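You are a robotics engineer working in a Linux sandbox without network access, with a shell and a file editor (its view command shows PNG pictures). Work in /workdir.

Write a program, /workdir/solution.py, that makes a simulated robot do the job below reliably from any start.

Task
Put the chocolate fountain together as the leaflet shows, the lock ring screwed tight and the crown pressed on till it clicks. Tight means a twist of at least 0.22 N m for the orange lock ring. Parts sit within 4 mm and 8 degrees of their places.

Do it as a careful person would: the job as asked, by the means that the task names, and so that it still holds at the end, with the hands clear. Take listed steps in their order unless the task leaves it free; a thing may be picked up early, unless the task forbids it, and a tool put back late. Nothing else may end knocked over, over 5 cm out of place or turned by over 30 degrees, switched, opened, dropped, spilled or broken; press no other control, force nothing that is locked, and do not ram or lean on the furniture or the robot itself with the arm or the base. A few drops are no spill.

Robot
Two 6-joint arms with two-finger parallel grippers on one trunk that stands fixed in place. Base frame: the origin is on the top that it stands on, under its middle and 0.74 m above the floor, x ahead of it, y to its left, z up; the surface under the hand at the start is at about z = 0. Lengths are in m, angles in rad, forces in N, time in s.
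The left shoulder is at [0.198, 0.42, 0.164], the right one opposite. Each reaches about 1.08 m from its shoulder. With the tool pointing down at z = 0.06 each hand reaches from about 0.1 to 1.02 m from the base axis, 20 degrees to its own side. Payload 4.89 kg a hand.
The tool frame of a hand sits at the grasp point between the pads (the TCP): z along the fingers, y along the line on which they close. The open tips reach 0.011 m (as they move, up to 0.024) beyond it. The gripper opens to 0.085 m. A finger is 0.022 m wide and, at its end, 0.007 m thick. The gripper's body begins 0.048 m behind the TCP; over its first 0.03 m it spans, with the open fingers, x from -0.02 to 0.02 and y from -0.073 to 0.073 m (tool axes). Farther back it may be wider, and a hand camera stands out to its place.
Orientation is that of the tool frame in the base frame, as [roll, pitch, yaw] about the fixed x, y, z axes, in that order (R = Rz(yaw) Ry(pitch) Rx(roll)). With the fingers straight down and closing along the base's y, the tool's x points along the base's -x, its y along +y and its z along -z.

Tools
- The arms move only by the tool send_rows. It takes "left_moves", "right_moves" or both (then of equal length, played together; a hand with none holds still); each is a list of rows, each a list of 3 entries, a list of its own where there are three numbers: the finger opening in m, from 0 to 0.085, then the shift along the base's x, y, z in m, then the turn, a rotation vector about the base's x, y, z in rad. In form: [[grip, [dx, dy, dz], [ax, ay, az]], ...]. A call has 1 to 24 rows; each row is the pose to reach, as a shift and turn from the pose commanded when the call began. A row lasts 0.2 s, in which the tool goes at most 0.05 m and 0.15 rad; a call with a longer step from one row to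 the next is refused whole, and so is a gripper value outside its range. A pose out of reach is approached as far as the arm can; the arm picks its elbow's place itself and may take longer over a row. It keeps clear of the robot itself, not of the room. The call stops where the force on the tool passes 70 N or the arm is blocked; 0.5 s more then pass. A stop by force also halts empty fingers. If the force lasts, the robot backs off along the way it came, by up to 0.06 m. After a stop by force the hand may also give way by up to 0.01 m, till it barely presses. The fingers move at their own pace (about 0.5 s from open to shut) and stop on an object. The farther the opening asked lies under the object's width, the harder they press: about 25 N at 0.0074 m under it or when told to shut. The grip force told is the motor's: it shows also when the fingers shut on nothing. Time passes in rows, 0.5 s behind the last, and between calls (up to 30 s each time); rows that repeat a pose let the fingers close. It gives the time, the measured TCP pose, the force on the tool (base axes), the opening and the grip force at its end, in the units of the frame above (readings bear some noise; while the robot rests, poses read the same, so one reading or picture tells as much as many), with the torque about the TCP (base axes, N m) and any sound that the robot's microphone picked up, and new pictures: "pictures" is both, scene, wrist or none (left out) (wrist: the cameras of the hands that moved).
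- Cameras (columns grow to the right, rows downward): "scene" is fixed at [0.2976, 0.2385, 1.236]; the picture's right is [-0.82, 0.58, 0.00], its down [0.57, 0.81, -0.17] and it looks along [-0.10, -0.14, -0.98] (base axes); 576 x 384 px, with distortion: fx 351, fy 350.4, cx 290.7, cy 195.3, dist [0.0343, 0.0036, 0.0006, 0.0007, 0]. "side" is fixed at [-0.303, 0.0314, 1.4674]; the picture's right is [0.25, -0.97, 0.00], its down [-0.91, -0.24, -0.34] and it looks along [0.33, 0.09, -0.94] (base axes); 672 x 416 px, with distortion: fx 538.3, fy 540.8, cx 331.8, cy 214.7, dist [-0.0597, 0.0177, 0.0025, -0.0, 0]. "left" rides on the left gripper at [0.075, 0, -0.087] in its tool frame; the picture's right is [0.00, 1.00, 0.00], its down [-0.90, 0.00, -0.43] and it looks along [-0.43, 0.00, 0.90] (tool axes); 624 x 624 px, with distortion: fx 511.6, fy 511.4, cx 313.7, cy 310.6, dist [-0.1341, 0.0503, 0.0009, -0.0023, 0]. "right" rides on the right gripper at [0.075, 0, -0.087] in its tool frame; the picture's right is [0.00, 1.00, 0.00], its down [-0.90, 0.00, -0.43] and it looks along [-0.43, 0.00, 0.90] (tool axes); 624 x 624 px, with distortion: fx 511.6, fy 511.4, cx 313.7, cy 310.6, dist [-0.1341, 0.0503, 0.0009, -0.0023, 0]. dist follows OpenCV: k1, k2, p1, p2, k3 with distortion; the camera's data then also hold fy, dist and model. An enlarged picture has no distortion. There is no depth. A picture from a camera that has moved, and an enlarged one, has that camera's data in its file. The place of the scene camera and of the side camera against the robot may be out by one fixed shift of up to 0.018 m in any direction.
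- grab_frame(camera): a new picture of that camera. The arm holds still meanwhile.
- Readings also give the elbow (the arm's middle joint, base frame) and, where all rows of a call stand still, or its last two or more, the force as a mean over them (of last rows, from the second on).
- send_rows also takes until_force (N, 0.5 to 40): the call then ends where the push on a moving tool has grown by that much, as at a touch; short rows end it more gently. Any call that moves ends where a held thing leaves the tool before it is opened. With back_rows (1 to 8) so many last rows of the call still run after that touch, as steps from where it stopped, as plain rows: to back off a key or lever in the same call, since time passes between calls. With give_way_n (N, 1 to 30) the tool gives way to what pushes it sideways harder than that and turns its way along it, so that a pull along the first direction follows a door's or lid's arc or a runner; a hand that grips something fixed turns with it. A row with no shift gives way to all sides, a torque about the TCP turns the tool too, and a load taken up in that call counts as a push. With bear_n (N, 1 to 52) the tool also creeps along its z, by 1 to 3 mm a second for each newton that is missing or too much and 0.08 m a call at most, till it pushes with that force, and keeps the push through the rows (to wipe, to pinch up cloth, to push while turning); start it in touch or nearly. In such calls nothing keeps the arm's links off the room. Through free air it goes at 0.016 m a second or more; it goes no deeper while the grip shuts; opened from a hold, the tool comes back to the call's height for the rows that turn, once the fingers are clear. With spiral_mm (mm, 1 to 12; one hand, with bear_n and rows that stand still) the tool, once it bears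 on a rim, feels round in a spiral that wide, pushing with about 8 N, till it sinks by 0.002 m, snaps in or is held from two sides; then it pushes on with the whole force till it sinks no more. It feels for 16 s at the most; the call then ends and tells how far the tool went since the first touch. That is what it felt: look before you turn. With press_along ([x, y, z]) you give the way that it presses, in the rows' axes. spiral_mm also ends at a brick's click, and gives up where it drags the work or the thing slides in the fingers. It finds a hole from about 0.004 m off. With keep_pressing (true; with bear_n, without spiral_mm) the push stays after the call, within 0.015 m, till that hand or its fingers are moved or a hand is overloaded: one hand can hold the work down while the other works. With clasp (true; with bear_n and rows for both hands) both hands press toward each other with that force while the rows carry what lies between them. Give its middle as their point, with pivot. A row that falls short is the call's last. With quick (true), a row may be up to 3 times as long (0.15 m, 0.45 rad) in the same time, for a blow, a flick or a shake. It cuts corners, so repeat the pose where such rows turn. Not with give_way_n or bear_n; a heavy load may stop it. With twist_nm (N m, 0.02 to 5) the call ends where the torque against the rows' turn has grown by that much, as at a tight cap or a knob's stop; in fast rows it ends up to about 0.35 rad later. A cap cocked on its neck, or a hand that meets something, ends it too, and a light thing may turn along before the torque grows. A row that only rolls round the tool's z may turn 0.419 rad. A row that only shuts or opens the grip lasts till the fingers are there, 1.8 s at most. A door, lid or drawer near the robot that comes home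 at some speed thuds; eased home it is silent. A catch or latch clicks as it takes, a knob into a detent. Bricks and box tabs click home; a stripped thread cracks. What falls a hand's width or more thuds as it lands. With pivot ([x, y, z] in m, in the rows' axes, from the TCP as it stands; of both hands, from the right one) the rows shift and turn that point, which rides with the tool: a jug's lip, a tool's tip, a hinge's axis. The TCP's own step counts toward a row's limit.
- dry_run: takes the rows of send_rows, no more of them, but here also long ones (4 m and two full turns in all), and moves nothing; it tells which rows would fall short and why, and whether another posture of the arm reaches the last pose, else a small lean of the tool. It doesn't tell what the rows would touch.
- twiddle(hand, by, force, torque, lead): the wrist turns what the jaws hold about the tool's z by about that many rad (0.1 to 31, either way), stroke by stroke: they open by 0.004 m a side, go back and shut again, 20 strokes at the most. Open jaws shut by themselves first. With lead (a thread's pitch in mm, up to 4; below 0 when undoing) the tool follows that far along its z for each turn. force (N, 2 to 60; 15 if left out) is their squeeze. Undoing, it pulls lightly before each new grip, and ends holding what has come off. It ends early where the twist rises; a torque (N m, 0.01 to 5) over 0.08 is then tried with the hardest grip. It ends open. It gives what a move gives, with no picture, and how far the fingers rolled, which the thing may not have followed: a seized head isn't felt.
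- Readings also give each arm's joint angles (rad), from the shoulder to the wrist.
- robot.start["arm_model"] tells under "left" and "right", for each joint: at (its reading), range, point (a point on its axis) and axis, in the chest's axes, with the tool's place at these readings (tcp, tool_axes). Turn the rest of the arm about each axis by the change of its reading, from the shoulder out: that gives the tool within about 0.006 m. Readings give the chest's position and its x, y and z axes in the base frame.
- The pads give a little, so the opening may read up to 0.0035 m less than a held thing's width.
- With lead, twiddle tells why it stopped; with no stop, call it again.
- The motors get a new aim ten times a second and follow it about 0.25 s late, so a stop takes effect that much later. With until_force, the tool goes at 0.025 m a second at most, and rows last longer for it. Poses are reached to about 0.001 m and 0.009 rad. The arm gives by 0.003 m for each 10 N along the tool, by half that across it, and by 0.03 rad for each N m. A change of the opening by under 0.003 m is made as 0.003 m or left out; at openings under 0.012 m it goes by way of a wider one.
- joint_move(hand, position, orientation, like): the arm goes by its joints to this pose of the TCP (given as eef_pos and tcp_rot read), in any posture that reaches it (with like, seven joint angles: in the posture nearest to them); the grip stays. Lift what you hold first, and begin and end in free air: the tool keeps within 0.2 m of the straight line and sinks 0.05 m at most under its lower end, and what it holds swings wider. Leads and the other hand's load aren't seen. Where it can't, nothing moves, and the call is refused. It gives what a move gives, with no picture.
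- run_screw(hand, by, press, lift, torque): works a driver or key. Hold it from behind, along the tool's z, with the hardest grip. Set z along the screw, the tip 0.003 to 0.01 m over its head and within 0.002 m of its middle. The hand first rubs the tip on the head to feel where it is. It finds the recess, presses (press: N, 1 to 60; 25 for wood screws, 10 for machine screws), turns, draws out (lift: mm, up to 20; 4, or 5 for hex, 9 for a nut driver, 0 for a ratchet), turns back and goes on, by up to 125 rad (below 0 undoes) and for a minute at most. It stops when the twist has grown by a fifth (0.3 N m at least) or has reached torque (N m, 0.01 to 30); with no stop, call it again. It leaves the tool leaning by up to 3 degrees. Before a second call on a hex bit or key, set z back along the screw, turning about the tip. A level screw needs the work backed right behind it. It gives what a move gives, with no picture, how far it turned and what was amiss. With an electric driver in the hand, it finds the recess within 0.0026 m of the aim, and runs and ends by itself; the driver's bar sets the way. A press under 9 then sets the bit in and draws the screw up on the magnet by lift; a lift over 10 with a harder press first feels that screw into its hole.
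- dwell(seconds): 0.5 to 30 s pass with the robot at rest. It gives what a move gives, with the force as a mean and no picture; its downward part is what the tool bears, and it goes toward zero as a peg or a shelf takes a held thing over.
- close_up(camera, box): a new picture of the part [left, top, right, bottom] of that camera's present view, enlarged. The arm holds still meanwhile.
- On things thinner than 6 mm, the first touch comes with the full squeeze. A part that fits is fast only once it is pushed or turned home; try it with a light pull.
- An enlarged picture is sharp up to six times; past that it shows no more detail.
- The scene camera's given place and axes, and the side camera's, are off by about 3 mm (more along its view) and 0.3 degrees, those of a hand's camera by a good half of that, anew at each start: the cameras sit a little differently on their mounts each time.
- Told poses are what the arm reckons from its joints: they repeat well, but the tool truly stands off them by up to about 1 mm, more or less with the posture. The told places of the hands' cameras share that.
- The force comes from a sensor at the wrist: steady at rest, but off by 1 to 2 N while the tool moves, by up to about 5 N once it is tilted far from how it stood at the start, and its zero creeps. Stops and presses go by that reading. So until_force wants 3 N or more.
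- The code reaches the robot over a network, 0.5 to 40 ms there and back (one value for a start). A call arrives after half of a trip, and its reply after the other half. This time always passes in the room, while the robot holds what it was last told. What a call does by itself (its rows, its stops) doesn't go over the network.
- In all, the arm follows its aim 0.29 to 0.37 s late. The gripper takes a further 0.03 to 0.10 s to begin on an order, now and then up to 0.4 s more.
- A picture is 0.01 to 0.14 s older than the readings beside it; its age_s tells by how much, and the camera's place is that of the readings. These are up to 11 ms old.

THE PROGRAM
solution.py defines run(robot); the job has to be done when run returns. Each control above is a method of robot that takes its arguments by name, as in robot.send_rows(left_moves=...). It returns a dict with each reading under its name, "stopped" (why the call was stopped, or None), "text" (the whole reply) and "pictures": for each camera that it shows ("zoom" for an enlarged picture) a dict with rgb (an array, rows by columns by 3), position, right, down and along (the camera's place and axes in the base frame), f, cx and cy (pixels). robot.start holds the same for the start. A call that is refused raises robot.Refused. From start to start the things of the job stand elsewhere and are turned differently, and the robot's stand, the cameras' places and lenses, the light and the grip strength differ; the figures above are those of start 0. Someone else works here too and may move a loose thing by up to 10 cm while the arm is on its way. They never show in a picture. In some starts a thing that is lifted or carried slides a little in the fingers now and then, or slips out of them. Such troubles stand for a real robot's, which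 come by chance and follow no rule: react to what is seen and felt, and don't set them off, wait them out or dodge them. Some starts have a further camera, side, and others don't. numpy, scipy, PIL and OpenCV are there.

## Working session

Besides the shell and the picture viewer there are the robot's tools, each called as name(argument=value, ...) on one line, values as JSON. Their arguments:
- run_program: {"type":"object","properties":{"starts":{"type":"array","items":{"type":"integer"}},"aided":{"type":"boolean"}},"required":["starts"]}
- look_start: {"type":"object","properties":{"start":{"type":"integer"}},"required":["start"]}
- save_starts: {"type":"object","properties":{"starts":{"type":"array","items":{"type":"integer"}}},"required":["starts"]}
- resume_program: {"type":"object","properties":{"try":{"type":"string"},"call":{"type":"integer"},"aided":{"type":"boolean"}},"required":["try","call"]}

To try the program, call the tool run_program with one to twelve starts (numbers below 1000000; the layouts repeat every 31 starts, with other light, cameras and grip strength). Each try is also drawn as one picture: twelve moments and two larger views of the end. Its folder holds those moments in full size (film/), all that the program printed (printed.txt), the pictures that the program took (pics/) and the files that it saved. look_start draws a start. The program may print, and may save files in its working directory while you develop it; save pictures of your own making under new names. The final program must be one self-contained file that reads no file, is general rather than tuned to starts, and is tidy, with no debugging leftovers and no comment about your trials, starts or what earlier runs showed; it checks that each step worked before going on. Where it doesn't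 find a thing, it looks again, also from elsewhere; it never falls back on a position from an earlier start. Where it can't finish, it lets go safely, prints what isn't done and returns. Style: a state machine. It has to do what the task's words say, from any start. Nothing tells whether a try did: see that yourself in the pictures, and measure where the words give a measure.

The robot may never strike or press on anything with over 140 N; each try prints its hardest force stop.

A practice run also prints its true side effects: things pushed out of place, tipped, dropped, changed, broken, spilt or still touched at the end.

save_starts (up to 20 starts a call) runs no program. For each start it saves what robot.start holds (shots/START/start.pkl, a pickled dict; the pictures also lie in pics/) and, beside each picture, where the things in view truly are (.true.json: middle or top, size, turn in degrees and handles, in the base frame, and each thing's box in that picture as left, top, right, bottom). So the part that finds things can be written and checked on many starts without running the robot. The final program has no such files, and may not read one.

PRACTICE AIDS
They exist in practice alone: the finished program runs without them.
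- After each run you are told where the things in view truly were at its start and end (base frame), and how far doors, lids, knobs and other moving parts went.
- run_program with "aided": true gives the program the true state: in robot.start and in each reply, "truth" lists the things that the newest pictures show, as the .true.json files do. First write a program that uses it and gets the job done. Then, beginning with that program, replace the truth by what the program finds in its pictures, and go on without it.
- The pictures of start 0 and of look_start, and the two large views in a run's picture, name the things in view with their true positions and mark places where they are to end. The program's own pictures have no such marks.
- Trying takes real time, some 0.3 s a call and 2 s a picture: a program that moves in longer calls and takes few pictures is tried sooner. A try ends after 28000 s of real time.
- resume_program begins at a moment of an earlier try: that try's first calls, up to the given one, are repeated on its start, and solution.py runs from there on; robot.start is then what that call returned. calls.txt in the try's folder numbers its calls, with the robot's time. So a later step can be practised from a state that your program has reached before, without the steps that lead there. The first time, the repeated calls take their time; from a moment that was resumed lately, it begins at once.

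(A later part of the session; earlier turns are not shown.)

```bash
cd /workdir && cat src/50_table.py src/55_search.py
```

```text
# ------------------------------------------------------------------------------------- what is on the table

SIGHT = 0.76                # up to this distance a hand's camera tells the parts apart


class TableMap:
    """Which cells of the table top the cameras have seen from near enough, and which were bare."""

    CELL = 0.01

    def __init__(self):
        x, y = np.meshgrid(np.arange(-0.15, 1.0, self.CELL), np.arange(-1.0, 1.1, self.CELL), indexing="ij")
        self.points = np.stack([x, y, 0 * x], axis=-1)
        self.work_area = (1.0 * ((x > 0) & (x < 0.62) & (y > -0.55) & (y < 0.72))
                          + 0.25 * ((x > -0.08) & (x < 0.8) & (y > -0.65) & (y < 0.85)))
        self.searched = np.zeros(x.shape, bool)
        self.bare = np.zeros(x.shape, bool)

    def note(self, view):
        pixels = view.project(self.points)
        self.bare |= pick(view.clear & view.colours["table"], pixels)
        well_inside = cv2.erode(view.clear.astype(np.uint8), np.ones((31, 31))) > 0
        self.searched |= pick(well_inside, pixels) & (length(self.points - view.camera.p) < SIGHT)

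    def at(self, layer, points):
        return pick(layer.T, (points[..., :2] - self.points[0, 0, :2]) / self.CELL)

    def solid_patches(self):
        """The middles of the patches of bare table that are too big to be specks."""
        return self.points[cv2.erode(self.bare.astype(np.uint8), np.ones((5, 5))) > 0]

    def find_leaflet(self, views):
        """The leaflet's pose, from where the lower and side edges of its face stand out against the table; or None."""
        ahead, across, _ = np.eye(3)
        lower, side = np.linspace(-0.2, 0.2, 12)[:, None] * across, np.linspace(0.1, 0.65, 12)[:, None] * LEAFLET_TOP
        edges = np.array([lower, side + LEAFLET_WIDTH / 2 * across, side - LEAFLET_WIDTH / 2 * across])
        inward = 0.011 * np.array([ahead, -across, across])[:, None]
        places = self.points[np.all(np.abs(self.points[..., :2] - [0.55, 0]) < [0.25, 0.6], axis=-1)]
        yaws = np.radians(np.arange(-36, 37, 2))
        shares = np.zeros((len(yaws), len(places), 3))
        for share, yaw in zip(shares, yaws):
            on, off = (places[:, None, None] + (edges + way * inward) @ turn(yaw * UP).T for way in (1, -1))
            possible = self.at(self.bare, 2 * on[:, 0] - off[:, 0]).sum(axis=1) < 2
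            stands_out = table_shows = False
            for view in views:
                table = view.clear & view.colours["table"]
                inside, outside = view.project(on[possible]), view.project(off[possible])
                stands_out |= pick(view.clear & ~table, inside) & pick(table, outside)
                table_shows |= pick(table, inside)
            share[possible] = np.mean(stands_out - 3.0 * table_shows, axis=2)
        merits = np.minimum(shares[..., 0], shares[..., 1:].max(axis=2)) + 0.2 * shares.sum(axis=2)
        if merits.max() < 0.6:
            return None
        best_yaws, best_places = np.nonzero(merits > merits.max() - 0.05)
        return Pose(places[best_places].mean(axis=0), turn(yaws[best_yaws].mean() * UP))


class Workplace:
    """Both arms and what is known of the things round them."""

    # Joint angles that keep an arm out of the way: turned outward, or else drawn up high.
    BERTHS = np.array([[np.radians(heading), -0.15, elbow, elbow - 0.15, np.pi / 2, 0.0]
                       for elbow, headings in ((1.55, (-50, -35, -70)), (1.0, (-20, -90, -5, 15, 35, 50))) for heading in headings])

    def __init__(self, robot):
        self.robot = robot
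        self.arms = [Arm(robot, "left"), Arm(robot, "right")]
        self.table = TableMap()
        self.leaflet = None
        self.places = {}            # the poses of the loose parts and of the base
        self.fallen = set()         # parts that have slipped out of the fingers
        self.bumps = []             # thin posts where the fingers have met something
        self.fitted = [BASE]
        self.berths = {}
        reached = np.vstack([self.spheres_of(arm, arm.joints)[0] for arm in self.arms])[:, :2]
        self.bounds = np.array([[-1.0, reached[:, 1].min() - 0.12], reached.max(axis=0) + 0.06])
        self.bounds = np.array([np.minimum(self.bounds[0], [-1.0, -0.72]), np.maximum(self.bounds[1], [0.72, 0.65])])

    def other(self, arm):
        return self.arms[1 - self.arms.index(arm)]

    @staticmethod
    def spheres_of(arm, joints):
        """Centres and radii of spheres that cover an arm's links and its hand."""
        places, axes, capsules = arm.kinematics.forward(joints[None])
        centres, radii = beads(capsules, list(range(8)), 7)
        hand = hand_spheres(arm.opening)
        return np.vstack([centres[0], places + hand[:, :3] @ axes[0].T]), np.r_[radii, hand[:, 3]]

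    def screens(self, arm, joints):
        """Spheres that can block the view of an arm in this posture: its links, the other arm and the mast."""
        mast = beads(MAST, list(range(6)), 24)
        own = beads(arm.kinematics.forward(joints[None])[2], list(range(5)), 9)
        centres, radii = self.spheres_of(self.other(arm), self.other(arm).joints)
        return np.vstack([mast[0][0], own[0][0], centres]), np.r_[mast[1], own[1], radii]

    def on_fountain(self, pose):
        return length(flat(pose.p - self.places[BASE].p)) < 0.02

    def note_bump(self, arm):
        """Either finger may have met it."""
        for side in (-1, 1):
            x, y, z = arm.pose.outward([0, side * (arm.opening / 2 + 0.01), fingertip(arm.opening)])
            self.bumps.append((x, y, MM, z))

    def posts(self, without=()):
        """Upright cylinders (x, y, radius, height) that cover the fountain, the loose parts and the bumps."""
        posts = list(self.bumps)
        for part, pose in self.places.items():
            if part in without:
                continue
            if pose.lean > 0.3:
                spots = pose.outward(np.linspace(0, part.solid.height, 8)[:, None] * UP)
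                posts += [(x, y, part.solid.radius, z + part.solid.radius) for x, y, z in spots]
            else:
                posts += [(*pose.p[:2], radius, height + (piece.seat if part is BASE else pose.p[2]))
                          for piece in (self.fitted if part is BASE else [part]) for radius, height in piece.solid.steps]
        return np.array(posts)

    def planner(self, arm, without=(), hold=None, opening=None, other_parked=False):
        """A planner for the arm as it is, or with another load or opening, or with the other arm parked."""
        other = self.other(arm)
        places, axes, links = other.kinematics.forward((self.berths[other] if other_parked else other.joints)[None])
        hand = hand_spheres(other.opening)
        if other.hold is not None:
            hand = np.vstack([hand, other.hold.spheres()])
        balls = (places + hand[:, :3] @ axes[0].T)[None]
        capsules = tuple(np.hstack(both) for both in zip(links, (balls, balls, hand[:, 3])))
        hold = hold or arm.hold
        rooms = [Room(capsules, self.posts(left_out), self.leaflet, self.bounds) for left_out in ((), without)]
        opening = arm.opening if opening is None else opening
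        return Planner(arm.kinematics, arm.shunned, *rooms, opening, hold and hold.spheres())

    def path(self, arm, goal):
        """Tool poses that lead the arm to the goal, or None."""
        joints = arm.kinematics.solve_poses([goal])[0]
        route = None if np.isnan(joints[0]) else self.planner(arm).route(arm.joints, joints)
        if route is None:
            return None
        places, axes, _ = arm.kinematics.forward(route)
        return [Pose(*pose) for pose in zip(places[1:-1], axes[1:-1])] + [goal]

    def travel(self, arm, goals):
        """Take the arm to the first of the goals that there is a way to, and tell which that is."""
        for goal in goals:
            path = self.path(arm, goal)
            if path:
                arm.move(path)
                return goal
        raise Setback(f"the {arm.name} arm finds no way")

    def foreseen(self, part, done=False):
        """The workplace as it will be when a part's turn has come, or when it is done."""
        later = copy(self)
        later.fitted = LEAFLET_ORDER[:LEAFLET_ORDER.index(part) + done]
        later.places = {other: pose for other, pose in self.places.items() if other not in later.fitted[1:]}
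        return later

    def free_berths(self, arm):
        """The berths that the arm has a way to, and that the fountain will not grow into."""
        now, later = self.planner(arm), self.foreseen(CROWN, done=True).planner(arm)
        free = np.minimum(now.clearance(self.BERTHS), later.clearance(self.BERTHS)) > 0.002
        return (joints for joints in self.BERTHS[free] if now.route(arm.joints, joints) is not None)

    def choose_berths(self):
        for arm in self.arms:
            self.berths[arm] = next(self.free_berths(arm), arm.joints)

    def berthings(self):
        """Set the berths in each of the possible ways in turn, the best first."""
        self.choose_berths()
        yield
        for berths in zip_longest(*(islice(self.free_berths(arm), 1, None) for arm in self.arms)):
            self.berths.update({arm: berth for arm, berth in zip(self.arms, berths) if berth is not None})
            yield

    def park(self, arm):
        if np.abs(self.berths[arm] - arm.joints).max() > 0.05:
            places, axes, _ = arm.kinematics.forward(self.berths[arm][None])
            self.travel(arm, [Pose(places[0], axes[0])])

    def park_both(self):
        """One arm may have to make way before the other can get to its best berth."""
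        for arm in self.arms + self.arms[:1]:
            self.choose_berths()
            self.park(arm)

    def look(self, arm):
        """A new view from the arm's camera. The part in its hand counts as hiding what is behind it."""
        arm.stand(1, pictures="wrist")
        camera = arm.pose.carry(arm.mount)
        robot_parts = screened(camera.p, camera.outward(arm.rays.reshape(-1, 3)), *self.screens(arm, arm.joints))
        view = arm.view(arm.unshaded() & arm.past_load() & ~arm.enlarged(robot_parts))
        self.table.note(view)
        return view

    def visible_shares(self, arm, poses, points, weights, margin=1):
        """Which share of the weighted points the camera would see from each tool pose; 0 if it can't go there."""
        joints = arm.kinematics.solve_poses(poses)
        clear = cv2.erode((arm.unshaded() & arm.past_load()).astype(np.uint8), np.ones((margin, margin))) > 0
        shares = np.zeros(len(poses))
        for i in np.flatnonzero(self.planner(arm).clearance(joints) > 0.005):
            camera = poses[i].carry(arm.mount)
            shown = np.flatnonzero(pick(clear, arm.lens.project(camera.inward(points))) & (length(points - camera.p) < SIGHT))
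            shares[i] = weights[shown][~screened(camera.p, points[shown], *self.screens(arm, joints[i]))].sum()
        return shares / weights.sum()

    def overlook(self, wanted, earlier):
        """Take a view from high up that shows much of the wanted cells of the table, from elsewhere than the earlier."""
        points, weights = (layer[::3, ::3][wanted[::3, ::3] > 0] for layer in (self.table.points, wanted))
        offers = []
        for arm in self.arms:
            poses = [arm.gazing(np.array([x, y, 0.0]), 0.56, yaw, slant)
                     for x in (0.1, 0.25, 0.4, 0.55) for y in np.arange(-0.5, 0.7, 0.165)
                     for yaw in np.arange(8) * np.pi / 4 for slant in (0.0, 0.35)]
            poses = [pose for pose in poses if all(length(pose.outward(arm.mount.p) - view.camera.p) > 0.08
                                                   for view in earlier)]
            shares = self.visible_shares(arm, poses, points, weights, 33)
            offers += [(share / (1 + 0.08 * arm.way_to(pose)), arm, pose) for share, pose in zip(shares, poses) if share > 0]
        view = self.look_from_best(offers)
        if view is None:
            raise Setback("no camera gets to where it is needed")
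        return view

    def look_from_best(self, offers):
        """A view from the best of the offered (merit, arm, tool pose) that there is a way to; or None."""
        for _, arm, pose in sorted(offers, key=lambda offer: -offer[0])[:12]:
            path = self.path(arm, pose)
            if path:
                arm.move(path)
                return self.look(arm)
        return None

    def update_bounds(self):
        """Walls may stand right behind the table's edges; to the right there is some more room."""
        patches = self.table.solid_patches()[:, :2]
        if len(patches):
            self.bounds[0, 1] = min(self.bounds[0, 1], patches[:, 1].min() - 0.15)
            self.bounds[1] = np.maximum(self.bounds[1], patches.max(axis=0) + 0.03)


# ------------------------------------------------------------------------------------------- finding the parts

@dataclass(eq=False)
class Offer:
    """A place where a part seems to be."""
    part: Part
    pose: Pose
    promise: float
    sure: bool


class Search:
    """Looks over the table with both hands' cameras for the parts whose places are not known."""

    LIKELY, SURE = 0.7, 1.12
    VIEWS = 10

    def __init__(self, shop):
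        self.shop = shop
        self.offers = []
        self.checked = []       # (part, place) for what has been looked at from close by

    @property
    def missing(self):
        shop = self.shop
        return [part for part in LEAFLET_ORDER if part not in shop.places and part not in shop.fitted[1:]]

    def run(self, interest, least):
        """Take at least so many views of the interesting cells, and go on till nothing is missing."""
        shop, table = self.shop, self.shop.table
        table.searched[:] = False
        views = []
        while len(views) < self.VIEWS:
            views.append(shop.overlook(interest * np.where(table.searched, 0.02, 1.0), views))
            shop.update_bounds()
            self.collect(views[-1])
            if len(views) >= least:
                shop.leaflet = shop.leaflet or table.find_leaflet(views)
                if shop.leaflet or len(views) >= 2 * least:
                    self.settle()
                    if not self.missing:
                        return
        raise Setback("can't find the " + ", ".join(part.name for part in self.missing))

    def collect(self, view):
        """A match promises less if it was half out of view, or if the part is not expected to lie."""
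        table = self.shop.table
        cells = table.points[(length(table.points - view.camera.p) < SIGHT) & (table.work_area > 0)]
        for part in self.missing:
            fallen = part in self.shop.fallen
            matches = [match for floor in part.floors for match in view.scan(part, Pose(floor * UP), cells)[:3]]
            if part.solid.slender:
                matches += view.scan_lying(part, cells)[:2]
            if fallen:
                tumbled = [match for rest in part.tumbles for match in view.scan(part, rest, cells)]
                matches += sorted(tumbled, key=merit_of, reverse=True)[:4]
            for rough in matches:
                match = view.locate_resting(part, rough.pose)
                promise = match.merit - 0.5 * max(0.8 - match.shown, 0) - 0.25 * (match.pose.lies and not fallen)
                sure = promise > self.SURE and not (fallen or part.solid.slender)
                if promise > self.LIKELY:
                    self.offers.append(Offer(part, match.pose, promise, sure))

    def has_room(self, part, middle):
        """Can the part be there? The leaflet shows pictures of the parts, and another part may have the place."""
        shop = self.shop
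        if shop.leaflet is not None:
            x, y, _ = shop.leaflet.inward(middle)
            if x > -0.015 and abs(y) < LEAFLET_WIDTH / 2 + 0.015:
                return False
        return all(length(flat(middle - other.solid.middle(pose))) > other.solid.radius + 0.5 * part.solid.radius
                   for other, pose in shop.places.items())

    def settle(self):
        """Take the best offers first. One that is not sure is checked from close by, and then competes anew."""
        places = self.shop.places
        while self.offers:
            offer = max(self.offers, key=lambda offer: offer.promise)
            self.offers.remove(offer)
            part, middle = offer.part, offer.part.solid.middle(offer.pose)
            if part in places or not self.has_room(part, middle):
                continue
            if offer.sure:
                places[part] = offer.pose
            elif all(length(middle - spot) > 0.01 for other, spot in self.checked if other is part):
                self.checked.append((part, middle))
                match = self.check(part, offer.pose)
                if match.merit > FOUND:
                    self.offers.append(Offer(part, match.pose, match.merit, sure=True))

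    def check(self, part, pose):
        """Match a part anew in a slanting view from close by."""
        middle = part.solid.middle(pose)
        points = middle + (part.solid.radius + 0.01) * circle(8)
        offers = []
        for arm in self.shop.arms:
            poses = [arm.gazing(middle, distance, yaw, slant) for yaw in np.arange(12) * np.pi / 6
                     for distance, slant in ((0.33, 0.45), (0.36, 0.25), (0.44, 0.4))]
            poses = [tool for tool in poses if tool.p[2] > CLUTTER_HEIGHT + 0.04]
            shares = self.shop.visible_shares(arm, poses, points, np.ones(len(points)))
            offers += [(share - length(tool.p - middle) - 0.05 * arm.way_to(tool), arm, tool)
                       for share, tool in zip(shares, poses) if share > 0.5]
        view = self.shop.look_from_best(offers)
        if view is None:
            return Match(pose)
        guesses = [pose]
        if part.tumbles and part in self.shop.fallen:
            guesses += [rest.shifted(flat(middle)) for rest in [ORIGIN] + part.tumbles]
        if part.solid.slender and pose.lies:
            guesses.append(pose.carry(part.solid.upside_down))
        return max((view.locate_resting(part, guess) for guess in guesses), key=merit_of)
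```

```bash
cd /workdir && cat src/60_grips.py src/70_measure.py
```

```text
# ---------------------------------------------------------------------------------------------- choosing grips

HOVER = 0.085               # a part is measured from this far above its grip
GAPS = (0.012, 0.006)       # the open fingers leave this much room on each side of a part; less where it is tight
YAWS = np.arange(24) * np.pi / 12


@dataclass
class Grip:
    """A way to hold a part: the tool's pose in the part's own axes, free to be turned about the part's axis."""
    part: Part
    tool: Pose
    width: float
    cost: float = 0.0
    gap: float = GAPS[0]
    rest: Pose = ORIGIN         # how the part is put down

    @staticmethod
    def standing(part, tilt):
        """The pads' lower corner goes as low as it may. The part's axis crosses the tips' edge near that corner."""
        axes, side, tip = tool_axes(0.0, tilt), np.copysign(1.0, tilt), fingertip(part.grip_width)
        inset = min(PAD_HALF_WIDTH, 2.5 * MM / max(abs(np.sin(tilt)), 0.01))
        corner, crossing = (axes @ [side * (PAD_HALF_WIDTH - along), 0, tip] for along in (0, inset))
        grip = Grip(part, Pose(np.array([-crossing[0], 0, part.grip_low - corner[2]]), axes), part.grip_width)
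        grip.cost = 2 * (tilt - (0.1 if part.solid.slender else -0.15)) ** 2 + 80 * grip.hold.shortfall()
        return grip

    @staticmethod
    def lying(part, tilt, middle):
        """The pads go down to just above the table, and touch the part round the height middle of its axis."""
        width = 2 * part.solid.widest(middle - PAD_HALF_WIDTH, middle + PAD_HALF_WIDTH)
        axes, side = tool_axes(0.0, tilt), np.copysign(1.0, tilt)
        pad = (square(1, 0.05)[:, [0, 2, 1]] * [PAD_HALF_WIDTH, 0, 0.018] + (fingertip(width) - 0.018) * UP) @ axes.T
        depth = part.solid.lying(np.eye(3)[0]).outward(middle * UP)[2] - 2.5 * MM
        across = side * (depth - (side * pad[:, 0]).max())
        touching = pad[np.abs(pad[:, 0] + across) < MM]
        return Grip(part, Pose(np.array([across, 0, middle - touching[:, 2].mean()]), axes), width, (abs(tilt) - 0.9) ** 2)

    @staticmethod
    def overturned(tilt):
        """The pads take an upside-down crown by its collar, to lay it on its side."""
        collar = Grip.standing(replace(CROWN, grip_width=0.0316, grip_low=0.0135), tilt)
        return Grip(CROWN, CROWN.solid.upside_down.relate(collar.tool), collar.width, (tilt + 0.9) ** 2).laying()

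    def laying(self):
        """The same grip, for putting the part down on its side."""
        rests = [self.part.solid.lying(side * np.eye(3)[0]) for side in (-1, 1)]
        return replace(self, rest=min(rests, key=lambda rest: rest.carry(self.tool).axis[2]))

    @property
    def hold(self):
        return Hold(self.part, self.tool.inverse, self.rest)

    @property
    def opening(self):
        return min(self.width + 2 * self.gap, FULL_OPENING)

    def tool_poses(self, place):
        """The tool poses of this grip on the part at a place. The fingers close level and come from above."""
        if not place.lies:
            return [Pose(place.p, turn(yaw * place.axis) @ place.R).carry(self.tool) for yaw in YAWS]
        across = unit(np.cross(UP, place.axis))
        poses = [Pose(place.p, np.column_stack([np.cross(y, place.axis), y, place.axis])).carry(self.tool)
                 for y in (across, -across)]
        return [pose for pose in poses if pose.axis[2] < 0]


def grips_for(part, place):
    """The grips that lead on from a place: an overturned crown is laid on its side, all else is held upright."""
    if place.stands:
        return [Grip.standing(part, tilt) for tilt in np.radians([-42, -37, -28, -18, -9, 0, 9, 20, 30, 38])]
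    if not place.lies:
        return [Grip.overturned(tilt) for tilt in np.radians([-60, -55, 42, 47])]
    if not part.solid.slender:
        return [Grip.standing(part, tilt) for tilt in np.radians([-52, -45, 38, 45])]
    return [Grip.lying(part, tilt, middle) for tilt in np.radians([-80, -70, -60, -52, 38, 45, 52, 60])
            for middle in ([0.073] if part is COLUMN else [0.145, 0.105])]


def grips_to_shift(part):
    """The grips with which a lying part is laid down elsewhere."""
    middles = part.solid.height * np.array([0.25, 0.5, 0.7] if part.solid.slender else [0.7])
    return [Grip.lying(part, tilt, middle).laying()
            for tilt in np.radians([-110, -90, -70, 70, 90, 110]) for middle in middles]


def straight_up(height):
    return np.outer([0, 0.5, 1], height * UP)


@dataclass
class Plan:
    """Which arm takes a part with which grip, and where it takes it."""
    arm: Arm
    grip: Grip
    tool: Pose                  # the tool's pose when it takes the part
    put: Pose                   # and when it puts it down
    spot: np.ndarray = None     # a place on the table, if the part can't go to the fountain in one move


class Chooser:
    """Finds the plan that brings a part to the fountain with the most room to spare."""

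    def __init__(self, shop, part):
        self.shop, self.part = shop, part

    @staticmethod
    def cramp(planner, poses, shifts):
        """For each tool pose a cost for the lack of room at these shifts from it; infinite if it won't do."""
        spare = np.min([planner.clearance_of([pose.shifted(shift) for pose in poses]) for shift in shifts], axis=0)
        return np.where(spare > 0, np.clip(1 - spare / 0.025, 0, 1) ** 2, np.inf)

    def clutter(self, grip, poses, place):
        """A cost for bringing the hand low over things that are none of the fountain's parts."""
        hand = hand_spheres(grip.opening)
        centres = np.array([pose.outward(hand[:, :3]) for pose in poses])
        strange = ~self.shop.table.at(self.shop.table.bare, centres)
        for part, pose in {**self.shop.places, self.part: place}.items():
            foot, top = flat(pose.p), flat(pose.outward(part.solid.height * UP))
            strange &= segment_distance(centres * [1, 1, 0], foot[None], top[None])[..., 0] > part.solid.radius + 0.015
        return (strange * np.clip(0.11 - centres[..., 2] + hand[:, 3], 0, None)).sum(axis=1) * 8

    def lift(self, place):
        """The shifts that lift the part: out of a hole, off the fountain, or from under the basin or the mast."""
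        part, fountain = self.part, self.shop.places[BASE].p
        height = max(HOVER, part.mouth + 0.02 - place.p[2]) if self.shop.on_fountain(place) else HOVER
        first = 0.035 * (place.axis if place.stands else UP)
        if place.p[2] < 0.04 and not (place.stands and part.solid.slender):
            spine = place.outward(np.linspace(0, part.solid.height, 12)[:, None] * UP)
            outward = min((flat(point - fountain) for point in spine), key=length)
            first = first + unit(outward) * max(BASIN.solid.radius + part.solid.radius + 0.012 - length(outward), 0.0)
        away = flat(place.p) - [min(place.p[0], 0.05), 0, 0]
        aside = flat(first) + unit(away) * max(part.solid.radius + 0.055 - length(away), 0.0)
        return [first, 0.04 * UP + aside, height * UP + aside]

    def take_costs(self, arm, grip, place):
        """Tool poses that take the part from a place, and their costs."""
        poses = grip.tool_poses(place)
        handled = [self.part, BASE] if self.shop.on_fountain(place) else [self.part]
        empty, loaded = (self.shop.planner(arm, handled, hold, opening, other_parked=True)
                         for hold, opening in ((None, grip.opening), (grip.hold, grip.width)))
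        cramp = np.maximum(self.cramp(empty, poses, straight_up(HOVER)),
                           self.cramp(loaded, poses, self.lift(place)[1:]))
        return poses, cramp + self.clutter(grip, poses, place)

    def put_costs(self, arm, hold, spot=None):
        """Tool poses that put the part on the fountain, or on a spot of the table, and their costs."""
        part = self.part
        foot = spot if spot is not None else self.shop.places[BASE].p + (part.seat + hold.shortfall()) * UP
        poses = [hold.tool_for(foot, yaw) for yaw in YAWS]
        rise = max(part.mouth + 0.02 - foot[2], HOVER) if spot is None else HOVER
        shop, handled = (self.shop.foreseen(part, done=True), [BASE]) if spot is None else (self.shop, [part])
        planner = shop.planner(arm, handled, hold, part.grip_width + 2 * GAPS[0], other_parked=True)
        return poses, self.cramp(planner, poses, straight_up(rise))

    def takings(self, place, grips=None):
        """(arm, grip, tool poses, costs) for each grip with which an arm can take the part from a place."""
        takings = []
        for arm in self.shop.arms:
            for wide in grips or grips_for(self.part, place):
                for grip in (wide, replace(wide, gap=GAPS[1], cost=wide.cost + 0.5)):
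                    poses, costs = self.take_costs(arm, grip, place)
                    if np.isfinite(costs).any():
                        takings.append((arm, grip, poses, costs))
                        break
        return takings

    def options(self, takings, spot, from_here):
        """Plans for all ways on to the fountain or to a spot, the best first."""
        options = []
        for arm, grip, takes, take_costs in takings:
            puts, put_costs = self.put_costs(arm, grip.hold, spot)
            before, after = (np.nan_to_num(arm.kinematics.solve_poses(poses)) for poses in (takes, puts))
            costs = take_costs[:, None] + put_costs + 0.06 * np.abs(before[:, None] - after).sum(axis=2)
            costs += 0.03 * np.abs(before - arm.joints).sum(axis=1)[:, None] + grip.cost + 0.2 * (not arm.calibrated)
            barred = self.shop.planner(arm, [self.part]).barred
            costs[barred(before[:, None], after) | from_here & barred(arm.joints, after)] = np.inf
            if spot is None:
                traps = self.shop.foreseen(self.part, done=True).planner(arm).barred(after, self.shop.berths[arm])
                costs[:, traps] = np.inf
            options += [(row.min(), Plan(arm, grip, take, puts[row.argmin()], spot))
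                        for take, row in zip(takes, costs) if row.min() < np.inf]
        return [plan for _, plan in sorted(options, key=lambda option: option[0])]

    def plans(self, takings, spot=None, from_here=True):
        """Good plans for which the arm has a way from the part to the goal, and from where it is to the part."""
        options = self.options(takings, spot, from_here)
        for plan in options[:4] + options[4::max(len(options) // 8, 1)]:
            arm, grip = plan.arm, plan.grip
            rise = HOVER if spot is not None else self.part.mouth + 0.02 - plan.put.carry(grip.hold.pose).p[2]
            lift = self.lift(plan.tool.carry(grip.hold.pose))[-1]
            over_part, lifted, over_goal = arm.kinematics.solve_poses(
                [plan.tool.raised(HOVER), plan.tool.shifted(lift), plan.put.raised(rise)])
            there = self.shop.planner(arm, opening=grip.opening, other_parked=True)
            onward = self.shop.planner(arm, [self.part], grip.hold, grip.width, other_parked=True)
            if onward.route(lifted, over_goal) is not None and (
                    not from_here or there.route(arm.joints, over_part) is not None):
                yield plan

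    def free_spots(self, radius):
        """Bare places on the table with more than this radius of room, the most central first."""
        table = self.shop.table
        spots = table.points[::5, ::5][table.work_area[::5, ::5] > 0.5]
        spots = spots[table.at(table.bare, spots[:, None] + (radius + 0.015) * square(1, 0.4)).all(axis=1)]
        posts = self.shop.posts([self.part])
        room = (length(spots[:, None, :2] - posts[:, :2]) - posts[:, 2]).min(axis=1) - radius
        order = np.argsort(length(spots - [0.35, 0.05, 0]) - 2 * np.minimum(room, 0.08))
        return spots[order][room[order] > 0.025]

    def ready(self, place):
        """Can the part go to the fountain from a place as it rests there? All but the auger have to stand."""
        return place.stands or self.part is AUGER

    def direct(self):
        """A plan that takes the part straight to the fountain, or None."""
        place = self.shop.places[self.part]
        for _ in self.shop.berthings() if self.ready(place) else ():
            for plan in self.plans(self.takings(place)):
                return plan
        return None

    def goes_on_from(self, place):
        """Can the part be brought to the fountain from a place, or at least be stood up if it lies there?"""
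        return any(self.plans(self.takings(place), None if self.ready(place) else flat(place.p), from_here=False))

    def will_be_at_hand(self):
        """Will the part go straight to the fountain from where it is, once its turn has come?"""
        place, later = self.shop.places[self.part], Chooser(self.shop.foreseen(self.part), self.part)
        return self.ready(place) and any(later.goes_on_from(place) for _ in self.shop.berthings())

    def to_spot(self, grips, radius):
        """A plan that takes the part with one of the grips to a spot from where it can go on at its turn, or None."""
        later = Chooser(self.shop.foreseen(self.part), self.part)
        for _ in self.shop.berthings():
            takings = self.takings(self.shop.places[self.part], grips)
            for spot in self.free_spots(radius)[:20] if takings else ():
                for plan in islice(self.plans(takings, spot), 1):
                    if later.goes_on_from(plan.put.carry(plan.grip.hold.pose)):
                        return plan
        return None

    def by_way_of_spot(self):
        """A plan that stands the part on a better spot, or else shifts it there as it lies; or None."""
        part, place = self.part, self.shop.places[self.part]
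        plan = None if part is AUGER else self.to_spot(grips_for(part, place), part.solid.radius)
        if plan is None and place.lies:
            plan = self.to_spot(grips_to_shift(part), max(part.solid.radius, part.solid.height / 2))
        return plan


def next_plan(shop):
    """The plan for the part whose turn it is. Before the fountain grows, parts that it would cut off are moved."""
    for part in LEAFLET_ORDER[2:] if shop.fitted == [BASE] else ():
        chooser = Chooser(shop, part)
        if part in shop.places and not chooser.will_be_at_hand():
            plan = chooser.by_way_of_spot()
            if plan:
                return plan
    chooser = Chooser(shop, LEAFLET_ORDER[len(shop.fitted)])
    plan = chooser.direct() or chooser.by_way_of_spot()
    if plan is None:
        del shop.places[chooser.part]
        shop.bumps.clear()
        for arm in shop.arms:
            arm.shunned.clear()
        raise Setback("no arm can bring it to the fountain from where it was seen")
    return plan


# --------------------------------------------------------------------------------------- measuring from close by

def views_all_round(shop, arm, middle, least_distance):
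    """Up to four views of a point, from near and far, with the hand turned differently for each."""
    poses = [arm.gazing(middle, least_distance + more, yaw, slant)
             for yaw in YAWS for more, slant in ((0.0, 0.35), (0.09, 0.2), (0.04, 0.65))]
    usable = np.flatnonzero(shop.visible_shares(arm, poses, middle + 0.04 * circle(8), np.ones(8)) > 0.7)
    usable = usable[np.argsort(arm.kinematics.solve_poses(poses)[usable, 5])]
    for count, sector in enumerate(np.array_split(usable, 4)):
        ranks = np.abs(np.arange(len(sector)) - len(sector) / 2) + len(sector) * (sector % 3 != count % 2)
        path = next(filter(None, (shop.path(arm, poses[i]) for i in sector[np.argsort(ranks)][:3])), None)
        if path:
            arm.move(path)
            yield shop.look(arm)


def calibrate(shop, arm):
    """Find how the camera truly sits on its hand, from views of the fountain with the hand turned all round.

    The unknown errors are those of the fountain's place, of the camera's place and of the camera's axes.
    """
    height, place = stacked(shop.fitted).solid.height, shop.places[BASE]
    middle = place.p + max(height - 0.06, 0.07) * UP
    expected = np.array([10, 10, 0.7, 1.5, 1.5, 1.5, 3, 3, 3]) * MM
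    sightings = [(view.camera, match_fountain(shop, view, shop.fitted, 3 * MM * np.eye(3)))
                 for view in views_all_round(shop, arm, middle, 0.19 + height - middle[2])]
    good = [(camera, match) for camera, match in sightings if match.merit > FOUND]
    if 2 * len(good) < len(sightings):
        if shop.fitted == [BASE]:
            del shop.places[BASE]
        raise Setback(f"the {arm.name} camera does not see the fountain")
    effects, misses = [np.diag(0.4 * MM / expected)], [np.zeros(9)]
    for camera, match in good:
        effects.append(np.hstack([np.eye(3), -camera.R, np.cross(middle - camera.p, camera.R.T).T]))
        misses.append(match.pose.p - flat(place.p))
    errors = np.linalg.lstsq(np.vstack(effects), np.concatenate(misses), rcond=None)[0]
    shop.places[BASE] = Pose(flat(place.p + errors[:3]))
    arm.mount = arm.mount.carry(Pose(errors[3:6], turn(errors[6:])))
    arm.calibrated = True


def measure_hold(arm):
    """Match the part in the hand in the last picture. It may have slid along the pads and turned between them."""
    part, pose, view = arm.hold.part, arm.held_pose, arm.view(arm.unshaded())
    x, y, z = arm.pose.R.T
    sideways = np.cross(y, pose.axis)
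    by_its_rim = part is CROWN              # then it can also rock from side to side
    pivot = part.solid.height if by_its_rim else pose.inward(arm.pose.outward(0.01 * UP))[2]
    shifts, turns = np.array([x, z, 0.15 * y]) * MM, np.array([0.015 * y, (0.1 if by_its_rim else 0.003) * sideways])

    def swung(pose, axis, most):
        hinge = pose.outward(pivot * UP)
        angles = np.arange(0, most, 1.2 * MM / max(part.solid.radius, part.solid.height))
        spins = [turn(angle * axis) for angle in np.r_[angles, -angles[1:]]]
        return [Pose(hinge + spin @ (pose.p - hinge), spin @ pose.R) for spin in spins]

    poses = swung(pose, sideways, 0.22) if by_its_rim else [pose]
    unmoved = view.locate(part.solid, part.colour, poses, 0.4 * shifts, 0.4 * turns, pivot, reach=0.7 * MM)
    poses = swung(unmoved.pose if by_its_rim else pose, y, 0.3)
    moved = view.locate(part.solid, part.colour, poses, 3 * shifts, 3 * turns, pivot, reach=0.01)
    return unmoved.unless(moved, 0.06 if moved.doubt < 0.8 * MM else 0.25)


def match_fountain(shop, view, parts, shifts):
    """Match the fountain that these parts make. If it turns out to stand elsewhere, that is a setback."""
    fountain, place = stacked(parts), shop.places[BASE]
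    match = view.locate(fountain.solid, fountain.colour, [place], shifts)
    if match.edges < 0.55:
        elsewhere = view.locate(fountain.solid, fountain.colour, [place], shifts, reach=0.11)
        if elsewhere.edges > match.edges + 0.2 and elsewhere.merit > FOUND:
            match = elsewhere
    if match.edges > 0.5 and length(flat(match.pose.p - place.p)) > 0.012:
        shop.places[BASE] = Pose(flat(match.pose.p))
        raise Setback("the fountain has moved")
    return match


def sight_fountain(shop, view, parts):
    """Update the fountain's place from a view. Tells whether it showed well enough for that."""
    match = match_fountain(shop, view, parts, np.diag([2, 2, 0.3]) * MM)
    clear = match.edges > 0.55 and match.doubt < 0.8 * MM
    if clear:
        shop.places[BASE] = Pose(flat(match.pose.p))
    return clear


def measure_fitted(shop, view, part):
    """Match a part that is expected on the fountain: in its seat, leaning there, or hanging somewhere above it."""
    if not sight_fountain(shop, view, shop.fitted + [part]):
        sight_fountain(shop, view, shop.fitted)
    seat = shop.places[BASE].raised(part.seat)
    freedom = np.diag([0.4, 0.4, 2]) * MM, 0.015 * np.eye(3)[:2]
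    rises = np.arange(0, part.mouth - part.seat + 0.004, 1.5 * MM)
    guesses = [[seat.raised(rise) for rise in some] for some in np.array_split(rises, 6)]
    if part is AUGER:
        guesses.append([Pose.along(seat.p, UP + slope) for slope in square(0.12, 0.01) if length(slope) < 0.12])
    matches = [view.fit(part.solid, part.colour, seat.raised(rise), *freedom) for rise in (0, 0.003, 0.006)]
    matches += [view.locate(part.solid, part.colour, poses, *freedom, reach=1.5 * MM) for poses in guesses]
    return max(matches, key=merit_of)


def side_views(shop, arm, part):
    """Slanting views of the part's seat, from up to three sides in turn."""
    middle = shop.places[BASE].p + (part.seat + 0.6 * part.solid.height) * UP
    points = np.vstack([middle + part.solid.radius * circle(8) + rise * part.solid.height * UP for rise in (-0.4, 0.4)])
    poses = [arm.gazing(middle, distance, yaw, slant) for yaw in YAWS for distance, slant in ((0.26, 0.8), (0.28, 0.55))]
    merits = shop.visible_shares(arm, poses, points, np.ones(len(points)))
    merits = np.where(merits > 0.5, merits + [0.5 * pose.axis[2] - 0.15 * arm.way_to(pose) for pose in poses], -np.inf)
    for _ in range(3):
        view = shop.look_from_best([(merit, arm, pose) for merit, pose in zip(merits, poses) if merit > -np.inf])
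        if view is None:
            raise Setback(f"the {arm.name} camera does not get round the fountain")
        yield view
        merits -= [length(pose.p - arm.pose.p) < 0.1 for pose in poses]
```

```bash
cd /workdir && cat src/80_assembly.py
```

```text
# ------------------------------------------------------------------------------------------- the state machine

THREAD_START = 0.083        # the lock ring's foot rests here before it is screwed down
THREAD_PITCH_MM = 3.0
TIGHT = (0.35, 0.28)        # N m, well over the twist that the task asks for; the second if the fingers slip


class Assembly:
    """The job. Each state is a method that does one step, checks it and returns the next state."""

    SETBACKS = 12           # so many are put up with for each part; having to set it down counts as one

    def __init__(self, robot):
        self.robot = robot
        self.shop = Workplace(robot)
        self.part, self.arm, self.plan = BASIN, self.shop.arms[0], None
        self.setbacks, self.jams = Counter(), Counter()
        self.last_seen = None               # the pose in which the part was seen or held last
        self.secured = False                # whether the part has been screwed tight or has clicked
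        self.auger_lean = np.zeros(3)       # how far the top of the fitted auger stands off the axis

    def run(self):
        state = self.survey
        while state is not None:
            state = self.attempt(state)
            if state is not None and self.setbacks[self.part] > self.SETBACKS:
                state = self.give_up()

    def attempt(self, state):
        try:
            return state()
        except (Setback, self.robot.Refused) as setback:
            self.note(setback)
            return self.recover

    def note(self, setback):
        print(f"{self.part.name}: {setback}")
        self.setbacks[self.part] += 1

    # Finding and taking a part

    def survey(self):
        self.shop.park_both()
        Search(self.shop).run(self.shop.table.work_area, least=4)
        return self.choose

    def choose(self):
        shop = self.shop
        if len(shop.fitted) == len(LEAFLET_ORDER):
            return self.finish
        self.part = LEAFLET_ORDER[len(shop.fitted)]
        if self.part not in shop.places or BASE not in shop.places:
            return self.survey
        self.plan = next_plan(shop)
        self.part = self.plan.grip.part
        self.take_over(self.plan.arm)
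        return self.approach

    def take_over(self, arm):
        self.shop.park(self.shop.other(arm))
        self.arm = arm
        if not arm.calibrated:
            calibrate(self.shop, arm)

    def approach(self):
        """Go over the part and measure where it is now."""
        self.arm.grip = self.plan.grip.opening
        self.shop.travel(self.arm, [self.plan.tool.raised(HOVER)])
        self.measure_part(tolerance=0.014)
        return self.reach

    def measure_part(self, tolerance):
        """Look at the part below the hand and aim the grip anew."""
        shop, part, plan = self.shop, self.part, self.plan
        before = self.last_seen = shop.places.pop(part)
        view = shop.look(self.arm)
        match = measure_fitted(shop, view, part) if shop.on_fountain(before) else view.locate_resting(part, before)
        if not match.confirms:
            raise Setback("it is not where it was")
        shop.places[part] = match.pose
        aim = plan.tool
        plan.tool = min(plan.grip.tool_poses(match.pose), key=aim.angle_to)
        if length(plan.tool.p - aim.p) > tolerance:
            raise Setback("it has moved")

    def reach(self):
        """Lower the open fingers round the part, and see that it is still there."""
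        arm, plan = self.arm, self.plan
        arm.move([plan.tool.raised(0.06), plan.tool.raised(0.032)], 0.5)
        if arm.feel(plan.tool, 0.025, 5):
            self.shop.note_bump(arm)
            raise Setback("the fingers met something on their way down")
        self.measure_part(tolerance=0.004)
        return self.grasp

    def grasp(self):
        shop, arm, part, plan = self.shop, self.arm, self.part, self.plan
        arm.set_grip(0.0)
        if abs(arm.opening - plan.grip.width) > min(0.004, 0.15 * plan.grip.width):
            raise Setback(f"the fingers shut to {arm.opening / MM:.0f} mm")
        place = self.last_seen = shop.places.pop(part)
        shop.bumps.clear()
        meant = plan.grip.hold.pose
        missed = arm.pose.inward(plan.tool.outward(meant.p)) - meant.p
        arm.hold = replace(plan.grip.hold, pose=meant.shifted([1, 0, 1] * missed))
        way_up = [arm.pose.shifted(shift) for shift in Chooser(shop, part).lift(place)]
        arm.move(way_up[:1], 0.2)
        arm.move(way_up[1:], 0.5)
        return self.carry if plan.spot is None else self.set_down

    def check_hold(self):
        """See that the part is still in the hand and, unless the fingers hide it, how it sits there."""
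        arm = self.arm
        if not arm.grips(self.plan.grip.width):
            raise Setback("it is not in the hand")
        match = measure_hold(arm)
        if match.edges > 0.4:
            arm.hold.pose = arm.pose.relate(match.pose)

    def let_go(self, top):
        """Open the fingers and rise till they are clear above a height."""
        arm = self.arm
        arm.set_grip(self.plan.grip.opening)
        arm.hold = None
        arm.rise(max(0.06, top + 0.05 - arm.pose.p[2]), 0.4)

    def set_down(self):
        """Put the part on a free spot, to take it anew from there."""
        shop, arm, part, spot = self.shop, self.arm, self.part, self.plan.spot
        poses, costs = Chooser(shop, part).put_costs(arm, arm.hold, spot)
        planned = np.array([pose.angle_to(self.plan.put) < 0.13 for pose in poses])
        shop.travel(arm, [pose.raised(HOVER) for pose in arm.handiest(poses, costs - 2 * planned)])
        shop.look(arm)
        self.check_hold()
        high, near, down = (arm.hold.tool_for(spot + height * UP, arm.yaw) for height in (0.04, 0.008, -0.003))
        arm.move([high], 0.4)
        if not arm.feel(near, 0.02, 5):
            arm.feel(down, 0.006, 3)
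        shop.places[part] = Pose(flat(arm.held_pose.p)) if arm.held_pose.stands else arm.held_pose
        self.let_go(part.solid.height)
        self.setbacks[part] += 1
        return self.choose

    # Fitting it

    def carry(self):
        """Bring the part over the fountain, to where the camera sees most of the fountain past it."""
        shop, arm, part = self.shop, self.arm, self.part
        poses, costs = Chooser(shop, part).put_costs(arm, arm.hold)
        rise = part.mouth + 0.02 - part.seat - arm.hold.shortfall()
        solid, place = stacked(shop.fitted).solid, shop.places[BASE]
        for pose in arm.handiest(poses, costs)[:8]:
            above = pose.raised(rise)
            points = place.outward(solid.outline(place.inward(above.carry(arm.mount).p), 16)[0])
            ahead = np.cross(pose.R[:, 1], UP)
            stands = [above.shifted(way * ahead + side * pose.R[:, 1] + lift * UP)
                      for way in np.arange(-0.1, 0.125, 0.01) for side in (0, -0.04, 0.04) for lift in (0, 0.03)]
            shares = shop.visible_shares(arm, stands, points, np.exp((points[:, 2] - solid.height) / 0.04))
            merits = shares + (shares > 0) - [2 * length(stand.p - above.p) for stand in stands]
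            path = shop.path(arm, stands[merits.argmax()])
            if path:
                arm.move(path)
                return self.align
        raise Setback("there is no way to the fountain")

    def align(self):
        """Measure both the part in the hand and the fountain in one picture, so that its errors cancel."""
        view = self.shop.look(self.arm)
        self.check_hold()
        sight_fountain(self.shop, view, self.shop.fitted)
        return self.insert

    def insert(self):
        """Lower the part along the fountain's axis till it sits."""
        shop, arm, part = self.shop, self.arm, self.part
        yaw, axis = arm.yaw, shop.places[BASE].p
        seat = (THREAD_START if part is RING else part.seat) + arm.hold.shortfall()
        entry = axis + self.auger_lean * (part is COLUMN)

        def at(height, over):
            return arm.hold.tool_for(over + height * UP, yaw)

        arm.move([at(max(arm.held_pose.p[2], part.mouth + 0.012), entry), at(part.mouth + 0.008, entry)], 0.3)
        arm.sounds = ""
        way = [at(part.mouth - 0.012, entry), at(part.mouth - 0.04, axis)] if part is COLUMN else []
        stuck = any(arm.feel(pose, 0.02, 5) for pose in way + [at(seat + 0.005, axis)])
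        slack = {RING: 0.004, CROWN: 0.006}.get(part, 0.009)
        if stuck and self.jams[part] and arm.held_pose.p[2] > seat + slack:
            arm.stand(3, bear_n=8, spiral_mm=4, press_along=[0, 0, -1])
            axis = flat(arm.held_pose.p)
            stuck = arm.held_pose.p[2] > seat + 0.006 and arm.feel(at(seat + 0.005, axis), 0.02, 5)
        if not stuck:
            arm.feel(at(seat - (3 if part is CROWN else 1.2) * MM, axis), 0.006, 12 if part is CROWN else 4)
        short = arm.held_pose.p[2] - seat
        if short > slack:
            self.jams[part] += 1
            raise Setback(f"it stuck {short / MM:.0f} mm above its seat")
        self.secured = part is CROWN and "snap" in arm.sounds
        self.last_seen = arm.held_pose
        self.let_go(max(part.mouth, seat + part.solid.height))
        return self.inspect

    def upright_over_fountain(self, height, opening):
        """Bring a hand that points straight down over the fountain: the one with more room to turn there."""
        shop = self.shop
        poses = [Pose(shop.places[BASE].p + height * UP, tool_axes(yaw)) for yaw in YAWS]
        shop.choose_berths()
        room = {}
        for arm in shop.arms:
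            planner = shop.planner(arm, [BASE], opening=opening, other_parked=True)
            joints = arm.kinematics.solve_poses(poses)
            room[arm] = np.where(planner.barred(arm.joints, joints), -1.0, np.minimum(planner.clearance(joints), 0.01))
        self.take_over(max(shop.arms, key=lambda arm: np.maximum(room[arm], -0.03).mean() + 0.002 * (arm is self.arm)))
        arm = self.arm
        arm.grip = opening
        wrist = np.abs(arm.kinematics.solve_poses(poses)[:, 5])
        shop.travel(arm, [poses[i].raised(0.06) for i in np.argsort(wrist) if room[arm][i] > 0])

    def turn_ring(self, way, torque):
        """Screw the lock ring down (way 1) or up (way -1). Tells why the turning ended."""
        shop = self.shop
        grip = Grip.standing(RING, 0.0)
        self.upright_over_fountain(THREAD_START + grip.tool.p[2], grip.opening)
        arm = self.arm
        ring = measure_fitted(shop, shop.look(arm), RING)
        if not ring.confirms:
            raise Setback("it is not on the neck")
        tool = Pose(shop.places[BASE].p + (ring.pose.p[2] + grip.tool.p[2]) * UP, tool_axes(arm.yaw))
        arm.move([tool.raised(0.02)], 0.4)
        if arm.feel(tool, 0.02, 6):
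            raise Setback("the fingers do not get down round it")
        arm.reply = self.robot.twiddle(hand=arm.name, by=20 * way, force=25, torque=torque, lead=THREAD_PITCH_MM * way)
        stopped = arm.reply["stopped"] or "no stop was felt"
        self.let_go(RING.mouth)
        return stopped

    def tighten(self):
        stopped = self.turn_ring(1, TIGHT[self.jams["thread"] > 1])
        self.secured = "rose to the torque asked for" in stopped
        if not self.secured:
            self.jams["thread"] += 1
            raise Setback(f"it is not tight: {stopped}")
        return self.inspect

    def loosen(self):
        """Back off a ring that has gone tight above its seat, to start it anew."""
        self.note("it is tight above its seat")
        self.turn_ring(-1, 2 * TIGHT[0])
        self.secured = False
        return self.inspect

    def press(self):
        """Push the crown home with the fingertips on its rim."""
        opening = 2 * (CROWN.solid.radius - 4.5 * MM)
        height = CROWN.seat + CROWN.solid.height + fingertip(opening)
        self.upright_over_fountain(height, opening)
        arm = self.arm
        sight_fountain(self.shop, self.shop.look(arm), LEAFLET_ORDER)
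        tool = Pose(self.shop.places[BASE].p + height * UP, tool_axes(arm.yaw))
        arm.move([tool.raised(0.015)], 0.3)
        pushed_home = arm.feel(tool.raised(-0.02), 0.008, 35)
        arm.move([tool.raised(0.06)], 0.4)
        self.secured = "snap" in arm.sounds or pushed_home
        if not self.secured:
            raise Setback("it was not under the fingertips")
        return self.inspect

    def inspect(self):
        """See from the side whether the part sits in its place."""
        shop, part = self.shop, self.part
        astray = None
        for view in side_views(shop, self.arm, part):
            match = measure_fitted(shop, view, part)
            if not match.confirms:
                continue
            rise = match.pose.p[2] - part.seat
            if part is RING and not self.secured and match.pose.p[2] < THREAD_START + 0.003:
                return self.tighten
            if part is CROWN and not self.secured and match.pose.lean < 0.2:
                return self.press
            if abs(rise) < 0.0035 and match.pose.lean < (0.125 if part is AUGER else 0.08):
                print(f"{part.name}: fitted, {rise / MM:+.1f} mm and {np.degrees(match.pose.lean):.1f} degrees off its seat")
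                if part is AUGER:
                    self.auger_lean = flat(match.pose.axis) * part.solid.height
                shop.fitted.append(part)
                self.secured, self.last_seen = False, None
                return self.choose
            astray = match.pose
        if astray is None:
            self.note("it is not on the fountain")
            return self.search
        if part is RING and self.secured:
            return self.loosen
        shop.places[part], self.secured = astray, False
        raise Setback("it does not sit in its place")

    # Setbacks and endings

    def search(self):
        """Look for a part that is missing, first round where it was last."""
        table = self.shop.table
        near = length(table.points - flat(self.last_seen.p)) < 0.14 + self.part.solid.radius
        Search(self.shop).run(near + 0.02 * table.work_area, least=1)
        return self.choose

    def recover(self):
        """Get the hand clear after a setback, and pick the job up again."""
        shop, arm, part = self.shop, self.arm, self.part
        if arm.hold is not None and arm.grips(self.plan.grip.width):
            arm.rise(max(part.mouth + 0.02 - arm.held_pose.p[2], 0.01), 0.3)
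            return self.carry if self.plan.spot is None else self.set_down
        if arm.hold is not None:
            self.last_seen, arm.hold = arm.held_pose, None
            shop.fallen.add(part)
        if self.plan is not None:
            arm.set_grip(max(arm.grip, self.plan.grip.opening))
        if arm.pose.p[2] < 0.3:
            arm.rise(HOVER, 0.4)
        if part in shop.places or BASE not in shop.places or self.last_seen is None:
            return self.choose
        return self.inspect if length(flat(self.last_seen.p - shop.places[BASE].p)) < 0.11 else self.search

    def finish(self):
        shop = self.shop
        whole = any(sight_fountain(shop, view, shop.fitted) for view in side_views(shop, self.arm, MEDIUM_TIER))
        shop.park_both()
        print("The fountain is put together." if whole else "All parts are on, but the fountain does not look as it should.")

    def give_up(self):
        """Put down what is held, get the hands clear, and tell what is not done."""
        for step in (self.recover, self.put_back, self.put_down_here, self.shop.park_both):
            self.attempt(step)
        left = [part.name for part in LEAFLET_ORDER if part not in self.shop.fitted]
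        print("Not done: " + (", ".join(left) or "the last look at the fountain"))

    def put_back(self):
        if self.arm.hold is not None:
            origin, spots = self.last_seen, Chooser(self.shop, self.part).free_spots(self.part.solid.radius)
            stood_loose = origin.stands and not self.shop.on_fountain(origin)
            self.plan.spot = origin.p if stood_loose or not len(spots) else spots[0]
            self.set_down()

    def put_down_here(self):
        arm = self.arm
        if arm.hold is not None:
            arm.feel(arm.pose.raised(-arm.held_pose.p[2]), 0.02, 4)
            self.let_go(arm.held_pose.p[2] + self.part.solid.height)


def run(robot):
    Assembly(robot).run()
```

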